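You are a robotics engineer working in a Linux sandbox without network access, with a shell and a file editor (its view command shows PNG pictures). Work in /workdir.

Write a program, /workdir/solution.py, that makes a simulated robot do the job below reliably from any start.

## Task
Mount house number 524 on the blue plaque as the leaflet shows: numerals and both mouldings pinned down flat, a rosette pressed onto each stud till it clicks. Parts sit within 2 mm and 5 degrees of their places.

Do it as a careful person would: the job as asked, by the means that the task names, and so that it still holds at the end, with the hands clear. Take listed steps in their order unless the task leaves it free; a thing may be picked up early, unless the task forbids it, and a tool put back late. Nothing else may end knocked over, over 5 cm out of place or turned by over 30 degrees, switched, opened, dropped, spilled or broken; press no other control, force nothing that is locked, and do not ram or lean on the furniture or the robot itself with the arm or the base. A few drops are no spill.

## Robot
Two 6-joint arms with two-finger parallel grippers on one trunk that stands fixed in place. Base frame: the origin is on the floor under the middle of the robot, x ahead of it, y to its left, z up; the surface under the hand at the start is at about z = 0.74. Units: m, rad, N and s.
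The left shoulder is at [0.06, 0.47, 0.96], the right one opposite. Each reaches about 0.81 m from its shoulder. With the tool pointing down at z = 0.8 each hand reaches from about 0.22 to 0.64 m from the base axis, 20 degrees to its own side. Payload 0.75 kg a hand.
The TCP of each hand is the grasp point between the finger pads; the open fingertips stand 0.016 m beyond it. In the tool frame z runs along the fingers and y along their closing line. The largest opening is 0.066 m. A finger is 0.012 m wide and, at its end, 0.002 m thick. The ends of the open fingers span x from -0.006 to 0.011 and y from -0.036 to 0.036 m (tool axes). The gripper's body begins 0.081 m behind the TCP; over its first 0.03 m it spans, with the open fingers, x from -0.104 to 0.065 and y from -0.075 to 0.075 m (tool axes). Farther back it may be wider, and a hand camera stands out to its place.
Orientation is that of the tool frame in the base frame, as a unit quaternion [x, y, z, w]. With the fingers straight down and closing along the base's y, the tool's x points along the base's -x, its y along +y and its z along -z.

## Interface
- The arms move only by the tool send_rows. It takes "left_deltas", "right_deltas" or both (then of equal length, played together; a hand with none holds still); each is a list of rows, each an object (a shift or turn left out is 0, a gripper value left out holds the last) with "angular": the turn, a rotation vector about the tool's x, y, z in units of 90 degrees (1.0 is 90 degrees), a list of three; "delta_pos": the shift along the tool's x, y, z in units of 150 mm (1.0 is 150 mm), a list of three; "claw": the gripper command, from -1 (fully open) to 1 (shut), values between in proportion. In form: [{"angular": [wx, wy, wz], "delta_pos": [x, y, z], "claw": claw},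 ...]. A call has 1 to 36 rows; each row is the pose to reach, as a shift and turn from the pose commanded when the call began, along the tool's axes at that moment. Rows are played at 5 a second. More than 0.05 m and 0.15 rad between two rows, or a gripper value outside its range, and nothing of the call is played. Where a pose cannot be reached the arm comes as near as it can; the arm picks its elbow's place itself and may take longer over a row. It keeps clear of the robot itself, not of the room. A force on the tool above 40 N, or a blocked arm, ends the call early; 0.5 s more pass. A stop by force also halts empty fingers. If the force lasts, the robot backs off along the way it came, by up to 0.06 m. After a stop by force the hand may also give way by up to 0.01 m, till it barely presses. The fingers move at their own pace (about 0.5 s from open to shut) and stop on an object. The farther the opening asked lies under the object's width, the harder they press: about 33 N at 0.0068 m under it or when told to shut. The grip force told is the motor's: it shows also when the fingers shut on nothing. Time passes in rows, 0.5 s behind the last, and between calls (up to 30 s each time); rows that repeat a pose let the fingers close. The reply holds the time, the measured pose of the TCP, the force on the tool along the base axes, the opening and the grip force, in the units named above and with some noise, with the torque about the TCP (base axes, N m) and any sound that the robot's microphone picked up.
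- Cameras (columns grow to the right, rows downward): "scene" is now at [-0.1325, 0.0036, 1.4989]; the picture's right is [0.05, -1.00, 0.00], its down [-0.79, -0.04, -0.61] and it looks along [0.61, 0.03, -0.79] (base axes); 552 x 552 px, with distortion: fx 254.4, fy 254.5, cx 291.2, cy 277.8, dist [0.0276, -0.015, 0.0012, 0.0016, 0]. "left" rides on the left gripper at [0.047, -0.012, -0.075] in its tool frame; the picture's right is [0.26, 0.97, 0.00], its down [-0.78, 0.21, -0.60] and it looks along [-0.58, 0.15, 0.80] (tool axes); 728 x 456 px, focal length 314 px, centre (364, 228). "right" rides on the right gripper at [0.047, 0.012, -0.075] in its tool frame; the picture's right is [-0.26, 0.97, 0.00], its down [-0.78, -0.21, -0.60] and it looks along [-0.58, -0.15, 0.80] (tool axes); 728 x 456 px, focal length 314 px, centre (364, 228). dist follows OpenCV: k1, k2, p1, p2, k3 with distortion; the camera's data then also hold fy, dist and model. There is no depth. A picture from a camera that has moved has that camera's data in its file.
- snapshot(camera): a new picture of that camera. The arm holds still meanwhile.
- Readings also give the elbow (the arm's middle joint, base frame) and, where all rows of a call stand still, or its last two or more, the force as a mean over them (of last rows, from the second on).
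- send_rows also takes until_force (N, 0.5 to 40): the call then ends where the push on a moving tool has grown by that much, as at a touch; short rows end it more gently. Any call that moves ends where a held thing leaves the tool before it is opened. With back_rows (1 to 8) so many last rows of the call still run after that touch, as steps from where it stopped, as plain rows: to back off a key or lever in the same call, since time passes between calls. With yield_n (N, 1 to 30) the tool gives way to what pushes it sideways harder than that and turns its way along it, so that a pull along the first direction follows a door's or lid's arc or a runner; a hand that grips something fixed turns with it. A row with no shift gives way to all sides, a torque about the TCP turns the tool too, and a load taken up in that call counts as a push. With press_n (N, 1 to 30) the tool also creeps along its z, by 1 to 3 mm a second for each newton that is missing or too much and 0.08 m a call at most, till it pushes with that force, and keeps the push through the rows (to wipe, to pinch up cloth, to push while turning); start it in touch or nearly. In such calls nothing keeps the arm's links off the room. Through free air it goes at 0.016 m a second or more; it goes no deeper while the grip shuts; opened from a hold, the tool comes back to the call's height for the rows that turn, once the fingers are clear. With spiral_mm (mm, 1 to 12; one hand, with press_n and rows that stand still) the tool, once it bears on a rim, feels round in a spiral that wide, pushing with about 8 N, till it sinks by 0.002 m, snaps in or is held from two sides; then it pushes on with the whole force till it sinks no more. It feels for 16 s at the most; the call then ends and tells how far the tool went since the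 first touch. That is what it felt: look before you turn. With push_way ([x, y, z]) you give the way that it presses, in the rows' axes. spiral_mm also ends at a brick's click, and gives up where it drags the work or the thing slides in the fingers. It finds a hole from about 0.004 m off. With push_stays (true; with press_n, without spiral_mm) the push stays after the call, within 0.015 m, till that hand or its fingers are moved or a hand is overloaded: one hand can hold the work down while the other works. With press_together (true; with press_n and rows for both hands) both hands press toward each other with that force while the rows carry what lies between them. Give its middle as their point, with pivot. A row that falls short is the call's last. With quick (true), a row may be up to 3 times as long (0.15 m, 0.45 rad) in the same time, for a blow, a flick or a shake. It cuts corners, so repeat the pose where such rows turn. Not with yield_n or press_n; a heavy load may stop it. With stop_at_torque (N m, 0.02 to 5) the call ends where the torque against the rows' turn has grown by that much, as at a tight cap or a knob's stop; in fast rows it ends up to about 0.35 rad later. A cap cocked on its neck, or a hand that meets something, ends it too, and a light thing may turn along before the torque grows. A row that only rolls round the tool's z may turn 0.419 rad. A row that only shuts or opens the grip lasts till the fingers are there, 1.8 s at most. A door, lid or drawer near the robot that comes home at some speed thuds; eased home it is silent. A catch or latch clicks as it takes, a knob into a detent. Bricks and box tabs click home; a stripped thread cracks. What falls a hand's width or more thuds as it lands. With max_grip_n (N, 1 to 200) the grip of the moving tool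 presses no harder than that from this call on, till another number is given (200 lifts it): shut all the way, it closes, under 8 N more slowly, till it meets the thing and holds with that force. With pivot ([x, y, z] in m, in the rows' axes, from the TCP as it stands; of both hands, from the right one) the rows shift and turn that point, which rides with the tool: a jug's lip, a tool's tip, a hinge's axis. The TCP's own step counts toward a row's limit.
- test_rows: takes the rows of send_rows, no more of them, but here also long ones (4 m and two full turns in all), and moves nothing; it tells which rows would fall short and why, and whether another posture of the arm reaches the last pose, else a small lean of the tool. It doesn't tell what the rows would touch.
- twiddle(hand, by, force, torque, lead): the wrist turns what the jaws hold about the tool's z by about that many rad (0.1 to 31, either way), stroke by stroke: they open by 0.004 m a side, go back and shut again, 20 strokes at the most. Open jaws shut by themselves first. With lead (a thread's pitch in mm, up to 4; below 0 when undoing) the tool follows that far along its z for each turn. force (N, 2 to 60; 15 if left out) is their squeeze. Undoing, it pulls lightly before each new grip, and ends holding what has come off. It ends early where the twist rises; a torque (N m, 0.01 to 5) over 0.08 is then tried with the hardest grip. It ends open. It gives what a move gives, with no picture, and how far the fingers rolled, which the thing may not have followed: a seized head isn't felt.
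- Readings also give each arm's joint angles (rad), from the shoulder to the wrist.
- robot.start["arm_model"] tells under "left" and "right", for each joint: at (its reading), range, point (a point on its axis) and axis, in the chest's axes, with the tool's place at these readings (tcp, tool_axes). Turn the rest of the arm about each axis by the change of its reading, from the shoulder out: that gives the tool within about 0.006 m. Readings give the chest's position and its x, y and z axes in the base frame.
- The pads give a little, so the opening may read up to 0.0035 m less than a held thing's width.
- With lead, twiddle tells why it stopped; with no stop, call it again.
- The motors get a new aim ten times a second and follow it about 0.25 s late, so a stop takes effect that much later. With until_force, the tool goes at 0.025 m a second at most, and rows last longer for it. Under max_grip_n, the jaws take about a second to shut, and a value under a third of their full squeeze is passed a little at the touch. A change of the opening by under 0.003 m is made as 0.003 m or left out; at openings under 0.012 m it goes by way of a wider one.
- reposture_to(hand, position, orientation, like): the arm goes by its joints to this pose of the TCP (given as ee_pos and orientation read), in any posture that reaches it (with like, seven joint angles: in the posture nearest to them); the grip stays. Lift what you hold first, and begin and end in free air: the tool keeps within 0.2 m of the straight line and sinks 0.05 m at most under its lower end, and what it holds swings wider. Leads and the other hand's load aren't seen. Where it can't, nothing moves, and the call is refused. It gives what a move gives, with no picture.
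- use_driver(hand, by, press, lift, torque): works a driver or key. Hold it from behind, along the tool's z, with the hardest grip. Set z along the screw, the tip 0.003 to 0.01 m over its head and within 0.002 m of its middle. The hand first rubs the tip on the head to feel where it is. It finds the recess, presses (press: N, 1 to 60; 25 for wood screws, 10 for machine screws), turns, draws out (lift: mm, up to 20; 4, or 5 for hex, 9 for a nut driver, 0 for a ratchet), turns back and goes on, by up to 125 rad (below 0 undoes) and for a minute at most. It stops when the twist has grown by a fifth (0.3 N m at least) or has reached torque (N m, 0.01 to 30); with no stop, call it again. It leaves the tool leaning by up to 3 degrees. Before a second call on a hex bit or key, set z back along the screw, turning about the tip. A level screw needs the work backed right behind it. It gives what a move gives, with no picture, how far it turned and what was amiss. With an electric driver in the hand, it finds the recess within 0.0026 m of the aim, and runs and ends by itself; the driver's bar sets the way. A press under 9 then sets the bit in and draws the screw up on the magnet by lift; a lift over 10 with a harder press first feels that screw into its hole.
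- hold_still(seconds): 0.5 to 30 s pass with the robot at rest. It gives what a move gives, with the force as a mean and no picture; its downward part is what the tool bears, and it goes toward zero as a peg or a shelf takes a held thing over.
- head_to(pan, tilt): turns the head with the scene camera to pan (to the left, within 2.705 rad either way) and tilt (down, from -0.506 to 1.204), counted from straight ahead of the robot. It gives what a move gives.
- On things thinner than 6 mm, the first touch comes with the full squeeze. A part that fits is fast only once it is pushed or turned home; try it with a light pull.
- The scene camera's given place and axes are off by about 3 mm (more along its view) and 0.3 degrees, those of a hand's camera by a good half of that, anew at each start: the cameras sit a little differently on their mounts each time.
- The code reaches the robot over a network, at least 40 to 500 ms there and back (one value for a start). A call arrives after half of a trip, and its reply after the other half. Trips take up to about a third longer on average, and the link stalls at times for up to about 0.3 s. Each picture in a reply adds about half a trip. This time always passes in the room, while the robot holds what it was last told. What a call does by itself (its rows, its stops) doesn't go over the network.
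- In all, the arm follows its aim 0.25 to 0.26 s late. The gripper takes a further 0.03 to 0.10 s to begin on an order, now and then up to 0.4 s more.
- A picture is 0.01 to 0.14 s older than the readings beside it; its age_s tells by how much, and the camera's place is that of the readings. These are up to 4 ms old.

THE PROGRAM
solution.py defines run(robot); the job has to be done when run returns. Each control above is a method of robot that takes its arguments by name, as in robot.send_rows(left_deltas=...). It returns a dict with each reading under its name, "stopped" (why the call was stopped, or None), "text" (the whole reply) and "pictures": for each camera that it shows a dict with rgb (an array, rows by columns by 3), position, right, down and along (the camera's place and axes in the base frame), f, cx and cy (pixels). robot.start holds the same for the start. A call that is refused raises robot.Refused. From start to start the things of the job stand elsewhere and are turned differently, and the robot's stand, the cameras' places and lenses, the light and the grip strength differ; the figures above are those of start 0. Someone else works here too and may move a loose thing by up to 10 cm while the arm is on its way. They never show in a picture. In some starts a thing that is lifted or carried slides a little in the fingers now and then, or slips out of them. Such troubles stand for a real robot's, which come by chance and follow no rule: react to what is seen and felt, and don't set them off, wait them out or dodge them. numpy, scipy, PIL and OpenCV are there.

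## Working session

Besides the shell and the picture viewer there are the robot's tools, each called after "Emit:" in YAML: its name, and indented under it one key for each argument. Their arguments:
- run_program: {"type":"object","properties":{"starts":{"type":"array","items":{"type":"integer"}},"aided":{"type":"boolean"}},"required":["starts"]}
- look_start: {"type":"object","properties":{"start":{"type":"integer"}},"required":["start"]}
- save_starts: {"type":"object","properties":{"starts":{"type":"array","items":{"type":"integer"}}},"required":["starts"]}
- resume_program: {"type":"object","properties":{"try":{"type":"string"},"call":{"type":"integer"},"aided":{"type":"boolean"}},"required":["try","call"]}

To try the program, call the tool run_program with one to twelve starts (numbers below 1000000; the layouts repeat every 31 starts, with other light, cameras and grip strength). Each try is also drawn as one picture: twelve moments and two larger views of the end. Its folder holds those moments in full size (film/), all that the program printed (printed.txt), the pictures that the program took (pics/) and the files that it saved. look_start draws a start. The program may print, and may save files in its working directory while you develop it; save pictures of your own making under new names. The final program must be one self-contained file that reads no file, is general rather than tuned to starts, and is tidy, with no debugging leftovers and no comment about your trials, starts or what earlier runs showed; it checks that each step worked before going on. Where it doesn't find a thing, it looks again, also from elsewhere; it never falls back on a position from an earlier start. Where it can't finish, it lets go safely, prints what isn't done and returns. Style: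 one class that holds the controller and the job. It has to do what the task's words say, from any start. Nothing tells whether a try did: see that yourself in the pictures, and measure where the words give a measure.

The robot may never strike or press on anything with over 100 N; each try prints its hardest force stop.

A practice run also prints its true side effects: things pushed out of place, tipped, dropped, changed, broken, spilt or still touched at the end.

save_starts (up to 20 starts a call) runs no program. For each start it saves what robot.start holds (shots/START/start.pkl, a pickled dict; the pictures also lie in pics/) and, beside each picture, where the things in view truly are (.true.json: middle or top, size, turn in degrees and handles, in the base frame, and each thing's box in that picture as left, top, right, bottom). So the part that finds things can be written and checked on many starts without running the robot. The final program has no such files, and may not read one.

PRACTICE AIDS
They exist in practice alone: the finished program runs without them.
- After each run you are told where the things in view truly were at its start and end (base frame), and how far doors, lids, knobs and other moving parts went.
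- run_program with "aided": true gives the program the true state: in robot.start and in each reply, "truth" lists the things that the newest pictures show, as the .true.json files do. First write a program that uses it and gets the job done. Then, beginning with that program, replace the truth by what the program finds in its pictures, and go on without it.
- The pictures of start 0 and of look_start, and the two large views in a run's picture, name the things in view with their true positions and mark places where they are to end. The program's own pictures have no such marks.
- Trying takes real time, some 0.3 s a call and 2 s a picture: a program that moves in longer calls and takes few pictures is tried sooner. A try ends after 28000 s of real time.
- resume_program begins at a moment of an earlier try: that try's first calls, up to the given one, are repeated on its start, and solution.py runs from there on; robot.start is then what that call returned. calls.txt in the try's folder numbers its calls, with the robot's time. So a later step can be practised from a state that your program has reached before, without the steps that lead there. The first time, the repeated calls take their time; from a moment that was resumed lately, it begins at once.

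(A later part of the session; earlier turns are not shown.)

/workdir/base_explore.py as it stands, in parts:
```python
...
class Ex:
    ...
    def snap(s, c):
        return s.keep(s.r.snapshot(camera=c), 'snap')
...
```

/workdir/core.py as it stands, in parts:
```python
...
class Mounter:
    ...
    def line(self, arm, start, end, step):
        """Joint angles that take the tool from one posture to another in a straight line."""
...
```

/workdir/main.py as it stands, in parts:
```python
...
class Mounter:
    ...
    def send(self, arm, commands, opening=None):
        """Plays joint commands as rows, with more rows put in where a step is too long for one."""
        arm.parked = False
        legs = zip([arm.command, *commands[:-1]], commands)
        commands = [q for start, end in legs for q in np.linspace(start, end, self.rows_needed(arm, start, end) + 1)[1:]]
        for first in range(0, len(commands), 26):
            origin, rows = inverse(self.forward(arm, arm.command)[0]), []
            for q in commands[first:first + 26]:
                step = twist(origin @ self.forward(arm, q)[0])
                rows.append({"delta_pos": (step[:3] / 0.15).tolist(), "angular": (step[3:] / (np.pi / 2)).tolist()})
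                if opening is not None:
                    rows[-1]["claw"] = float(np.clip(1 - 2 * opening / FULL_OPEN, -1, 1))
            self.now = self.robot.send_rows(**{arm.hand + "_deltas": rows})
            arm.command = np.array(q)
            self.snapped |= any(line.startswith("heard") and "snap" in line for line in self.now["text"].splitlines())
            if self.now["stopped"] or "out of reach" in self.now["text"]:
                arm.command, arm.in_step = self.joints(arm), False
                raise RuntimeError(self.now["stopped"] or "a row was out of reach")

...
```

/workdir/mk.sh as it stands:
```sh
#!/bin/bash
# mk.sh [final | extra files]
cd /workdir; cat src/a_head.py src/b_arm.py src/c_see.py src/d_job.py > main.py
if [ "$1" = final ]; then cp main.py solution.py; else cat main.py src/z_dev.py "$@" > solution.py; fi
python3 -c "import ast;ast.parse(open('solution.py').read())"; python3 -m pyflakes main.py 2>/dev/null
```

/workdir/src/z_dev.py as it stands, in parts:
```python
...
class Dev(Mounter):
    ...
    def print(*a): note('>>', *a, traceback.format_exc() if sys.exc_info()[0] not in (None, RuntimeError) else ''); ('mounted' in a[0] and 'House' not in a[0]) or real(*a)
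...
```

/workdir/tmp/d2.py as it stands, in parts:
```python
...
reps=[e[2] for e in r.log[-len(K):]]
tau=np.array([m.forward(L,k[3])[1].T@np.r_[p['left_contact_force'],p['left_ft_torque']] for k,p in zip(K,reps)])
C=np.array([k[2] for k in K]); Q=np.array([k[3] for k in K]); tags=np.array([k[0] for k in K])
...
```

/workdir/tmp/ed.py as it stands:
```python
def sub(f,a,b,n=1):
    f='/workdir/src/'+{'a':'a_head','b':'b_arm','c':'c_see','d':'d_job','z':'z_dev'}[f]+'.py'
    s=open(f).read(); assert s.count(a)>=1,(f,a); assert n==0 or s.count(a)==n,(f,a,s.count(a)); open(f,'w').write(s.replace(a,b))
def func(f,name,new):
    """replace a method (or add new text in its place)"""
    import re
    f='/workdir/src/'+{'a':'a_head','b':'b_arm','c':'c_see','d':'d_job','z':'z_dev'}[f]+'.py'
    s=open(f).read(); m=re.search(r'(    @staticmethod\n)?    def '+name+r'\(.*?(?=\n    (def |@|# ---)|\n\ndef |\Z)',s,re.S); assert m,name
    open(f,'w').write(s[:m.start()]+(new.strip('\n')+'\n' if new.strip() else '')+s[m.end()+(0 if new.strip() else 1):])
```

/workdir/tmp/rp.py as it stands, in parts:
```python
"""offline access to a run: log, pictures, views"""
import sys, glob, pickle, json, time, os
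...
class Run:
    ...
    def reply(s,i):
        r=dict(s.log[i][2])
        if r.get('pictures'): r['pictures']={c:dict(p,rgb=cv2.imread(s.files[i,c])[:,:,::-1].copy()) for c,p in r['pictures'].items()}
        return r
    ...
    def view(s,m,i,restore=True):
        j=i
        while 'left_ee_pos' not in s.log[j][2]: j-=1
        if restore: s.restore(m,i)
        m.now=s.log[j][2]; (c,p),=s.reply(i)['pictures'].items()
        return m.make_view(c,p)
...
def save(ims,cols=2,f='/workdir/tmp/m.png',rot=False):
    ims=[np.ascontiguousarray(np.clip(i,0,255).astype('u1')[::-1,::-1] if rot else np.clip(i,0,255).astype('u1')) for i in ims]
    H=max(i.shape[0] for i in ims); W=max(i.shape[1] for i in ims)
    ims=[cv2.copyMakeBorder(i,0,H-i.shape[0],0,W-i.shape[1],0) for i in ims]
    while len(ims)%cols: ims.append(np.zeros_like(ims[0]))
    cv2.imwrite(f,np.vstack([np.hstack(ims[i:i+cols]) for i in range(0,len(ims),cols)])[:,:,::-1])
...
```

Emit:
run_program:
  starts: [0,5]

```text
start 0: the program ran to its end; ended at 147 s after 77 calls; force stops 0; side effects: none; picture: runs/043_start0/film.png
truly, at the start (base frame, m): blue house plaque middle [0.549, 0.036, 0.752], turned 90.0 degrees; numeral five middle [0.551, 0.316, 0.755], turned -99.0 degrees; numeral two middle [0.448, 0.369, 0.755], turned -99.0 degrees; numeral four middle [0.575, 0.47, 0.755], turned -99.0 degrees; gold moulding middle [0.567, -0.276, 0.755], turned 9.0 degrees; gold moulding middle [0.575, -0.331, 0.755], turned 9.0 degrees; gold rosette middle [0.5, -0.418, 0.75], turned 99.0 degrees; gold rosette middle [0.558, -0.409, 0.75], turned 99.0 degrees; gold rosette middle [0.615, -0.4, 0.75], turned 99.0 degrees; gold rosette middle [0.673, -0.392, 0.75],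 turned 99.0 degrees; trim tray middle [0.578, -0.345, 0.747], turned -81.0 degrees; orange t-shirt middle [0.497, -0.59, 0.775], its own corners (two of the hem, then the upper outer ends) [[0.416, -0.585, 0.742], [0.492, -0.567, 0.741], [0.513, -0.688, 0.741], [0.436, -0.517, 0.743]], the middle of its top edge [0.589, -0.643, 0.742], 17% lying open; numeral tray middle [0.509, 0.402, 0.747], turned -99.0 degrees
truly, at the end (base frame, m): blue house plaque middle [0.32, -0.051, 0.752], turned 66.0 degrees; numeral five middle [0.551, 0.316, 0.755], turned -99.0 degrees; numeral two middle [0.448, 0.369, 0.755], turned -99.0 degrees; numeral four middle [0.575, 0.47, 0.755], turned -99.0 degrees; gold moulding middle [0.567, -0.276, 0.755], turned 9.0 degrees; gold moulding middle [0.575, -0.331, 0.755], turned 9.0 degrees; gold rosette middle [0.5, -0.418, 0.75], turned 99.0 degrees; gold rosette middle [0.558, -0.409, 0.75], turned 99.0 degrees; gold rosette middle [0.615, -0.4, 0.75], turned 99.0 degrees; gold rosette middle [0.231, -0.165, 0.765], turned -77.0 degrees; orange t-shirt middle [0.497, -0.59, 0.775], its own corners (two of the hem, then the upper outer ends) [[0.416, -0.585, 0.742], [0.492, -0.567, 0.741], [0.513, -0.688, 0.741], [0.436, -0.517, 0.743]], the middle of its top edge [0.589, -0.643, 0.742], 17% lying open; numeral three middle [0.461, 0.452, 0.755], turned -99.0 degrees; numeral tray middle [0.509, 0.402, 0.747], turned -99.0 degrees; numeral seven middle [0.563, 0.393, 0.755], turned -99.0 degrees; trim tray middle [0.578, -0.345, 0.747], turned -81.0 degrees
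stud at [ 0.23  -0.17   0.759]
done True [ 0.229 -0.171  0.759]

start 5: the program ran to its end; ended at 149 s after 77 calls; force stops 0; side effects: none; picture: runs/043_start5/film.png
truly, at the start (base frame, m): blue house plaque middle [0.489, -0.048, 0.752], turned 176.0 degrees; numeral five middle [0.651, 0.271, 0.755], turned -80.0 degrees; numeral two middle [0.536, 0.288, 0.755], turned -80.0 degrees; gold moulding middle [0.577, -0.3, 0.755], turned 13.0 degrees; gold moulding middle [0.589, -0.354, 0.755], turned 13.0 degrees; gold rosette middle [0.521, -0.446, 0.75], turned 103.0 degrees; gold rosette middle [0.578, -0.433, 0.75], turned 103.0 degrees; gold rosette middle [0.634, -0.421, 0.75], turned 103.0 degrees; gold rosette middle [0.691, -0.408, 0.75], turned 103.0 degrees; trim tray middle [0.593, -0.369, 0.747], turned -77.0 degrees; orange t-shirt middle [0.547, -0.64, 0.775], its own corners (two of the hem, then the upper outer ends) [[0.466, -0.635, 0.742], [0.542, -0.617, 0.741], [0.563, -0.738, 0.741], [0.486, -0.567, 0.743]], the middle of its top edge [0.639, -0.693, 0.742], 17% lying open; numeral three middle [0.522, 0.37, 0.755], turned -80.0 degrees
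truly, at the end (base frame, m): blue house plaque middle [0.358, -0.125, 0.752], turned -176.0 degrees; numeral five middle [0.651, 0.271, 0.755], turned -80.0 degrees; numeral two middle [0.536, 0.288, 0.755], turned -80.0 degrees; numeral four middle [0.624, 0.425, 0.755], turned -80.0 degrees; gold moulding middle [0.577, -0.3, 0.755], turned 13.0 degrees; gold moulding middle [0.59, -0.353, 0.755], turned 13.0 degrees; gold rosette middle [0.522, -0.446, 0.75], turned 103.0 degrees; gold rosette middle [0.578, -0.433, 0.75], turned 103.0 degrees; gold rosette middle [0.635, -0.42, 0.75], turned 103.0 degrees; gold rosette middle [0.22, -0.168, 0.765], turned -61.0 degrees; orange t-shirt middle [0.547, -0.64, 0.775], its own corners (two of the hem, then the upper outer ends) [[0.466, -0.635, 0.742], [0.542, -0.617, 0.741], [0.563, -0.738, 0.741], [0.486, -0.567, 0.743]], the middle of its top edge [0.639, -0.693, 0.742], 17% lying open; numeral three middle [0.522, 0.37, 0.755], turned -80.0 degrees; numeral tray middle [0.583, 0.339, 0.747], turned -80.0 degrees; trim tray middle [0.593, -0.368, 0.747], turned -77.0 degrees; numeral seven middle [0.638, 0.348, 0.755], turned -80.0 degrees
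stud at [ 0.229 -0.166  0.759]
done True [ 0.229 -0.166  0.759]
```

```bash
cd /workdir; sed -n '/^ 689/,$p' runs/035_start10/notes.txt | grep -E ">>|judge|=====|heard|TRUTH" | cut -c1-170; cd tmp; python3 - <<'EOF'
from rp import *
r=Run(35,10)
for i in range(663,674):
    e=r.log[i]; print(i,e[0],e[2].get('left_ee_pos'),e[2].get('left_contact_force'),e[2].get('left_finger_gap'),[l for l in e[2].get('text','').split('\n') if 'heard' in l])
for i in (663,673):
    print([(t['name'],t['centre']) for t in r.log[i][2].get('truth',[]) if 'ros' in t['name'] or 'mould' in t['name']  or 'plaque' in t['name']])
save([r.reply(i)['pictures']['left']['rgb'] for i in (663,673)],rot=True)
EOF
```

```text
 706 >> upper left rosette: TEST DROP tilted; trying again 
 713   TRUTH ('gold rosette', [0.33, 0.005, 0.776], -41.0, 0) mine tilt None
 715   TRUTH ('gold rosette', [0.33, 0.005, 0.776], -41.0, 0) mine tilt None
 717   TRUTH ('gold rosette', [0.33, 0.005, 0.776], -41.0, 0) mine tilt None
 719   TRUTH ('gold rosette', [0.33, 0.005, 0.776], -41.0, 0) mine tilt None
 721   TRUTH ('gold rosette', [0.33, 0.005, 0.776], -41.0, 0) mine tilt None
 723   TRUTH ('gold rosette', [0.33, 0.005, 0.776], -41.0, 0) mine tilt None
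 726   TRUTH ('gold rosette', [0.33, 0.005, 0.776], -41.0, 0) mine tilt None
 728   TRUTH ('gold rosette', [0.33, 0.005, 0.776], -41.0, 0) mine tilt None
 731   TRUTH ('gold rosette', [0.377, -0.084, 0.765], 116.0, 0) mine tilt 89
 734   TRUTH ('gold rosette', [0.33, 0.005, 0.776], -41.0, 0) mine tilt None
 734 >> upper left rosette: the part is no longer where it was; trying again 
 738   TRUTH ('gold rosette', [0.33, 0.005, 0.776], -41.0, 0) mine tilt None
 740   TRUTH ('gold rosette', [0.33, 0.005, 0.776], -41.0, 0) mine tilt None
 742   TRUTH ('gold rosette', [0.33, 0.005, 0.776], -41.0, 0) mine tilt None
 744   TRUTH ('gold rosette', [0.33, 0.005, 0.776], -41.0, 0) mine tilt None
 746   TRUTH ('gold rosette', [0.33, 0.005, 0.776], -41.0, 0) mine tilt None
 748   TRUTH ('gold rosette', [0.33, 0.005, 0.776], -41.0, 0) mine tilt None
 751   TRUTH ('gold rosette', [0.33, 0.005, 0.776], -41.0, 0) mine tilt None
 753   TRUTH ('gold rosette', [0.33, 0.005, 0.776], -41.0, 0) mine tilt None
 756   TRUTH ('gold rosette', [0.377, -0.084, 0.765], 116.0, 0) mine tilt 90
 759   TRUTH ('gold rosette', [0.33, 0.005, 0.776], -41.0, 0) mine tilt None
 759 >> upper left rosette: the part is no longer where it was; trying again 
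 763   TRUTH ('gold rosette', [0.33, 0.005, 0.776], -41.0, 0) mine tilt None
 765   TRUTH ('gold rosette', [0.33, 0.005, 0.776], -41.0, 0) mine tilt None
 767   TRUTH ('gold rosette', [0.33, 0.005, 0.776], -41.0, 0) mine tilt None
 769   TRUTH ('gold rosette', [0.33, 0.005, 0.776], -41.0, 0) mine tilt None
 771   TRUTH ('gold rosette', [0.33, 0.005, 0.776], -41.0, 0) mine tilt None
 773   TRUTH ('gold rosette', [0.33, 0.005, 0.776], -41.0, 0) mine tilt None
 776   TRUTH ('gold rosette', [0.33, 0.005, 0.776], -41.0, 0) mine tilt None
 778   TRUTH ('gold rosette', [0.33, 0.005, 0.776], -41.0, 0) mine tilt None
 781   TRUTH ('gold rosette', [0.377, -0.084, 0.765], 116.0, 0) mine tilt 89
 784   TRUTH ('gold rosette', [0.33, 0.005, 0.776], -41.0, 0) mine tilt None
 784 >> upper left rosette: the part is no longer where it was; trying again 
 788   TRUTH ('gold rosette', [0.33, 0.005, 0.776], -41.0, 0) mine tilt None
 790   TRUTH ('gold rosette', [0.33, 0.005, 0.776], -41.0, 0) mine tilt None
 792   TRUTH ('gold rosette', [0.33, 0.005, 0.776], -41.0, 0) mine tilt None
 794   TRUTH ('gold rosette', [0.33, 0.005, 0.776], -41.0, 0) mine tilt None
 796   TRUTH ('gold rosette', [0.33, 0.005, 0.776], -41.0, 0) mine tilt None
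 798   TRUTH ('gold rosette', [0.33, 0.005, 0.776], -41.0, 0) mine tilt None
 801   TRUTH ('gold rosette', [0.33, 0.005, 0.776], -41.0, 0) mine tilt None
 803   TRUTH ('gold rosette', [0.33, 0.005, 0.776], -41.0, 0) mine tilt None
 806   TRUTH ('gold rosette', [0.33, 0.005, 0.776], -41.0, 0) mine tilt None
 808   TRUTH ('gold rosette', [0.33, 0.005, 0.776], -41.0, 0) mine tilt None
 810   TRUTH ('gold rosette', [0.33, 0.005, 0.776], -41.0, 0) mine tilt None
 812   TRUTH ('gold rosette', [0.377, -0.084, 0.765], 116.0, 0) mine tilt 1
 815   TRUTH ('gold rosette', [0.33, 0.005, 0.776], -41.0, 0) mine tilt None
 815 >> upper left rosette: the part is no longer where it was; trying again 
 819   TRUTH ('gold rosette', [0.33, 0.005, 0.776], -41.0, 0) mine tilt None
 821   TRUTH ('gold rosette', [0.33, 0.005, 0.776], -41.0, 0) mine tilt None
 823   TRUTH ('gold rosette', [0.33, 0.005, 0.776], -41.0, 0) mine tilt None
 825   TRUTH ('gold rosette', [0.33, 0.005, 0.776], -41.0, 0) mine tilt None
 827   TRUTH ('gold rosette', [0.33, 0.005, 0.776], -41.0, 0) mine tilt None
 829   TRUTH ('gold rosette', [0.33, 0.005, 0.776], -41.0, 0) mine tilt None
 832   TRUTH ('gold rosette', [0.33, 0.005, 0.776], -41.0, 0) mine tilt None
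 834   TRUTH ('gold rosette', [0.33, 0.005, 0.776], -41.0, 0) mine tilt None
 837   TRUTH ('gold rosette', [0.33, 0.005, 0.776], -41.0, 0) mine tilt None
 839   TRUTH ('gold rosette', [0.33, 0.005, 0.776], -41.0, 0) mine tilt None
 841   TRUTH ('gold rosette', [0.33, 0.005, 0.776], -41.0, 0) mine tilt None
 843   TRUTH ('gold rosette', [0.377, -0.084, 0.765], 116.0, 0) mine tilt 1
 846   TRUTH ('gold rosette', [0.33, 0.005, 0.776], -41.0, 0) mine tilt None
 846 >> upper left rosette: the part is no longer where it was; trying again 
 850   TRUTH ('gold rosette', [0.33, 0.005, 0.776], -41.0, 0) mine tilt None
 852   TRUTH ('gold rosette', [0.33, 0.005, 0.776], -41.0, 0) mine tilt None
 854   TRUTH ('gold rosette', [0.33, 0.005, 0.776], -41.0, 0) mine tilt None
 856   TRUTH ('gold rosette', [0.33, 0.005, 0.776], -41.0, 0) mine tilt None
 858   TRUTH ('gold rosette', [0.33, 0.005, 0.776], -41.0, 0) mine tilt None
 860   TRUTH ('gold rosette', [0.33, 0.005, 0.776], -41.0, 0) mine tilt None
 863   TRUTH ('gold rosette', [0.33, 0.005, 0.776], -41.0, 0) mine tilt None
 865   TRUTH ('gold rosette', [0.33, 0.005, 0.776], -41.0, 0) mine tilt None
 868   TRUTH ('gold rosette', [0.33, 0.005, 0.776], -41.0, 0) mine tilt None
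 870   TRUTH ('gold rosette', [0.33, 0.005, 0.776], -41.0, 0) mine tilt None
 872   TRUTH ('gold rosette', [0.377, -0.084, 0.765], 116.0, 0) mine tilt 0
 875   TRUTH ('gold rosette', [0.33, 0.005, 0.776], -41.0, 0) mine tilt None
 875 >> upper left rosette: the part is no longer where it was; trying again 
 879   TRUTH ('gold rosette', [0.33, 0.005, 0.776], -41.0, 0) mine tilt None
 881   TRUTH ('gold rosette', [0.33, 0.005, 0.776], -41.0, 0) mine tilt None
 883   TRUTH ('gold rosette', [0.33, 0.005, 0.776], -41.0, 0) mine tilt None
 885   TRUTH ('gold rosette', [0.33, 0.005, 0.776], -41.0, 0) mine tilt None
 887   TRUTH ('gold rosette', [0.33, 0.005, 0.776], -41.0, 0) mine tilt None
 889   TRUTH ('gold rosette', [0.33, 0.005, 0.776], -41.0, 0) mine tilt None
 892   TRUTH ('gold rosette', [0.33, 0.005, 0.776], -41.0, 0) mine tilt None
 894   TRUTH ('gold rosette', [0.33, 0.005, 0.776], -41.0, 0) mine tilt None
 897   TRUTH ('gold rosette', [0.33, 0.005, 0.776], -41.0, 0) mine tilt None
 899   TRUTH ('gold rosette', [0.377, -0.084, 0.765], 116.0, 0) mine tilt 91
 902   TRUTH ('gold rosette', [0.33, 0.005, 0.776], -41.0, 0) mine tilt None
 902 >> upper left rosette: the part is no longer where it was; trying again 
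 907   TRUTH ('gold rosette', [0.33, 0.005, 0.776], -41.0, 0) mine tilt None
 909   TRUTH ('gold rosette', [0.33, 0.005, 0.776], -41.0, 0) mine tilt None
 911   TRUTH ('gold rosette', [0.33, 0.005, 0.776], -41.0, 0) mine tilt None
 913   TRUTH ('gold rosette', [0.33, 0.005, 0.776], -41.0, 0) mine tilt None
 915   TRUTH ('gold rosette', [0.33, 0.005, 0.776], -41.0, 0) mine tilt None
 917   TRUTH ('gold rosette', [0.33, 0.005, 0.776], -41.0, 0) mine tilt None
 920   TRUTH ('gold rosette', [0.33, 0.005, 0.776], -41.0, 0) mine tilt None
 922   TRUTH ('gold rosette', [0.33, 0.005, 0.776], -41.0, 0) mine tilt None
 925   TRUTH ('gold rosette', [0.377, -0.084, 0.765], 116.0, 0) mine tilt 91
 928   TRUTH ('gold rosette', [0.33, 0.005, 0.776], -41.0, 0) mine tilt None
 928 >> upper left rosette: the part is no longer where it was; trying again 
 933   TRUTH ('gold rosette', [0.33, 0.005, 0.776], -41.0, 0) mine tilt None
 935   TRUTH ('gold rosette', [0.33, 0.005, 0.776], -41.0, 0) mine tilt None
 937   TRUTH ('gold rosette', [0.33, 0.005, 0.776], -41.0, 0) mine tilt None
 939   TRUTH ('gold rosette', [0.33, 0.005, 0.776], -41.0, 0) mine tilt None
 941   TRUTH ('gold rosette', [0.33, 0.005, 0.776], -41.0, 0) mine tilt None
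 943   TRUTH ('gold rosette', [0.33, 0.005, 0.776], -41.0, 0) mine tilt None
 946   TRUTH ('gold rosette', [0.33, 0.005, 0.776], -41.0, 0) mine tilt None
 948   TRUTH ('gold rosette', [0.33, 0.005, 0.776], -41.0, 0) mine tilt None
 951   TRUTH ('gold rosette', [0.33, 0.005, 0.776], -41.0, 0) mine tilt None
 953   TRUTH ('gold rosette', [0.33, 0.005, 0.776], -41.0, 0) mine tilt None
 955   TRUTH ('gold rosette', [0.33, 0.005, 0.776], -41.0, 0) mine tilt None
 957   TRUTH ('gold rosette', [0.33, 0.005, 0.776], -41.0, 0) mine tilt None
 960   TRUTH ('gold rosette', [0.33, 0.005, 0.776], -41.0, 0) mine tilt None
 962   TRUTH ('gold rosette', [0.33, 0.005, 0.776], -41.0, 0) mine tilt None
 964   TRUTH ('gold rosette', [0.33, 0.005, 0.776], -41.0, 0) mine tilt None
 966   TRUTH ('gold rosette', [0.33, 0.005, 0.776], -41.0, 0) mine tilt None
 966 >> upper left rosette: the part is not to be found; trying again 
 970   TRUTH ('gold rosette', [0.33, 0.005, 0.776], -41.0, 0) mine tilt None
 972   TRUTH ('gold rosette', [0.33, 0.005, 0.776], -41.0, 0) mine tilt None
 974   TRUTH ('gold rosette', [0.33, 0.005, 0.776], -41.0, 0) mine tilt None
 976   TRUTH ('gold rosette', [0.33, 0.005, 0.776], -41.0, 0) mine tilt None
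 978   TRUTH ('gold rosette', [0.33, 0.005, 0.776], -41.0, 0) mine tilt None
 980   TRUTH ('gold rosette', [0.33, 0.005, 0.776], -41.0, 0) mine tilt None
 983   TRUTH ('gold rosette', [0.33, 0.005, 0.776], -41.0, 0) mine tilt None
 985   TRUTH ('gold rosette', [0.33, 0.005, 0.776], -41.0, 0) mine tilt None
 988   TRUTH ('gold rosette', [0.33, 0.005, 0.776], -41.0, 0) mine tilt None
 990   TRUTH ('gold rosette', [0.33, 0.005, 0.776], -41.0, 0) mine tilt None
 992   TRUTH ('gold rosette', [0.33, 0.005, 0.776], -41.0, 0) mine tilt None
 994   TRUTH ('gold rosette', [0.377, -0.084, 0.765], 116.0, 0) mine tilt 90
 997   TRUTH ('gold rosette', [0.33, 0.005, 0.776], -41.0, 0) mine tilt None
 997 >> upper left rosette: the part is no longer where it was; trying again 
1001   TRUTH ('gold rosette', [0.33, 0.005, 0.776], -41.0, 0) mine tilt None
1003   TRUTH ('gold rosette', [0.33, 0.005, 0.776], -41.0, 0) mine tilt None
1005   TRUTH ('gold rosette', [0.33, 0.005, 0.776], -41.0, 0) mine tilt None
1007   TRUTH ('gold rosette', [0.33, 0.005, 0.776], -41.0, 0) mine tilt None
1009   TRUTH ('gold rosette', [0.33, 0.005, 0.776], -41.0, 0) mine tilt None
1011   TRUTH ('gold rosette', [0.33, 0.005, 0.776], -41.0, 0) mine tilt None
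1014   TRUTH ('gold rosette', [0.33, 0.005, 0.776], -41.0, 0) mine tilt None
1016   TRUTH ('gold rosette', [0.33, 0.005, 0.776], -41.0, 0) mine tilt None
1019   TRUTH ('gold rosette', [0.377, -0.084, 0.765], 116.0, 0) mine tilt 90
1022   TRUTH ('gold rosette', [0.33, 0.005, 0.776], -41.0, 0) mine tilt None
1022 >> upper left rosette: the part is no longer where it was; trying again 
1022 >> Stopped: the upper left rosette could not be mounted 
1026 >> Not done: upper left rosette 
663 snapshot None None None []
664 send_rows [0.2861, 0.0678, 0.7907] [0.7, -1.2, 4.0] 0.0336 []
665 send_rows [0.2872, 0.0666, 0.7758] [-2.6, 3.5, 7.5] 0.0336 []
666 send_rows [0.2877, 0.0668, 0.7758] [-3.2, 6.7, 6.9] 0.0189 []
667 send_rows [0.3673, 0.2001, 0.7767] [6.2, -9.8, -3.5] 0.0189 ['heard: pop']
668 send_rows [0.3713, 0.2052, 0.7772] [3.3, -9.5, -4.0] 0.0189 []
669 send_rows [0.3713, 0.2052, 0.7773] [-0.6, -0.2, -0.9] 0.0189 []
670 send_rows [0.3714, 0.2051, 0.7774] [0.1, -0.7, -2.0] 0.0338 []
671 send_rows [0.3716, 0.204, 0.8277] [0.0, -0.6, -6.9] 0.0338 []
672 send_rows [0.3509, 0.0526, 0.8659] [-6.8, 8.5, 0.6] 0.0659 []
673 snapshot None None None []
[('blue house plaque', [0.319, -0.066, 0.752]), ('gold moulding', [0.382, -0.068, 0.76]), ('gold moulding', [0.28, -0.065, 0.76]), ('gold rosette', [0.503, -0.375, 0.754]), ('gold rosette', [0.289, 0.075, 0.765]), ('gold rosette', [0.372, -0.208, 0.765]), ('gold rosette', [0.381, 0.072, 0.765])]
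[('blue house plaque', [0.362, 0.066, 0.752]), ('gold moulding', [0.422, 0.048, 0.76]), ('gold moulding', [0.325, 0.077, 0.76]), ('gold rosette', [0.503, -0.375, 0.754]), ('gold rosette', [0.37, 0.211, 0.767]), ('gold rosette', [0.377, -0.084, 0.765]), ('gold rosette', [0.458, 0.184, 0.765])]
```

View /workdir/tmp/m.png

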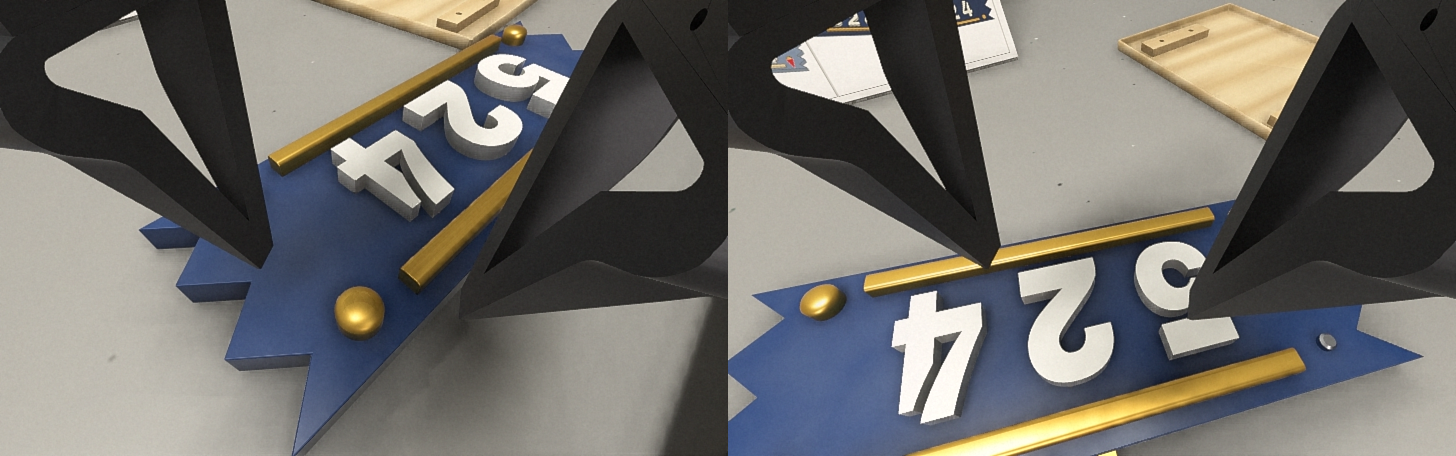

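```bash
cd /workdir/tmp; python3 - <<'EOF'
from ed import *
sub('b','''            self.snapped |= any(line.startswith("heard") and "snap" in line for line in self.now["text"].splitlines())
''','''            heard = " ".join(line for line in self.now["text"].splitlines() if line.startswith("heard"))
            self.snapped = (self.snapped or "snap" in heard) and "pop" not in heard
''')
EOF
cd ..; ./mk.sh; rm -rf src_044; cp -r src src_044
awk 'length>130' main.py
```

```text
(no output)
```

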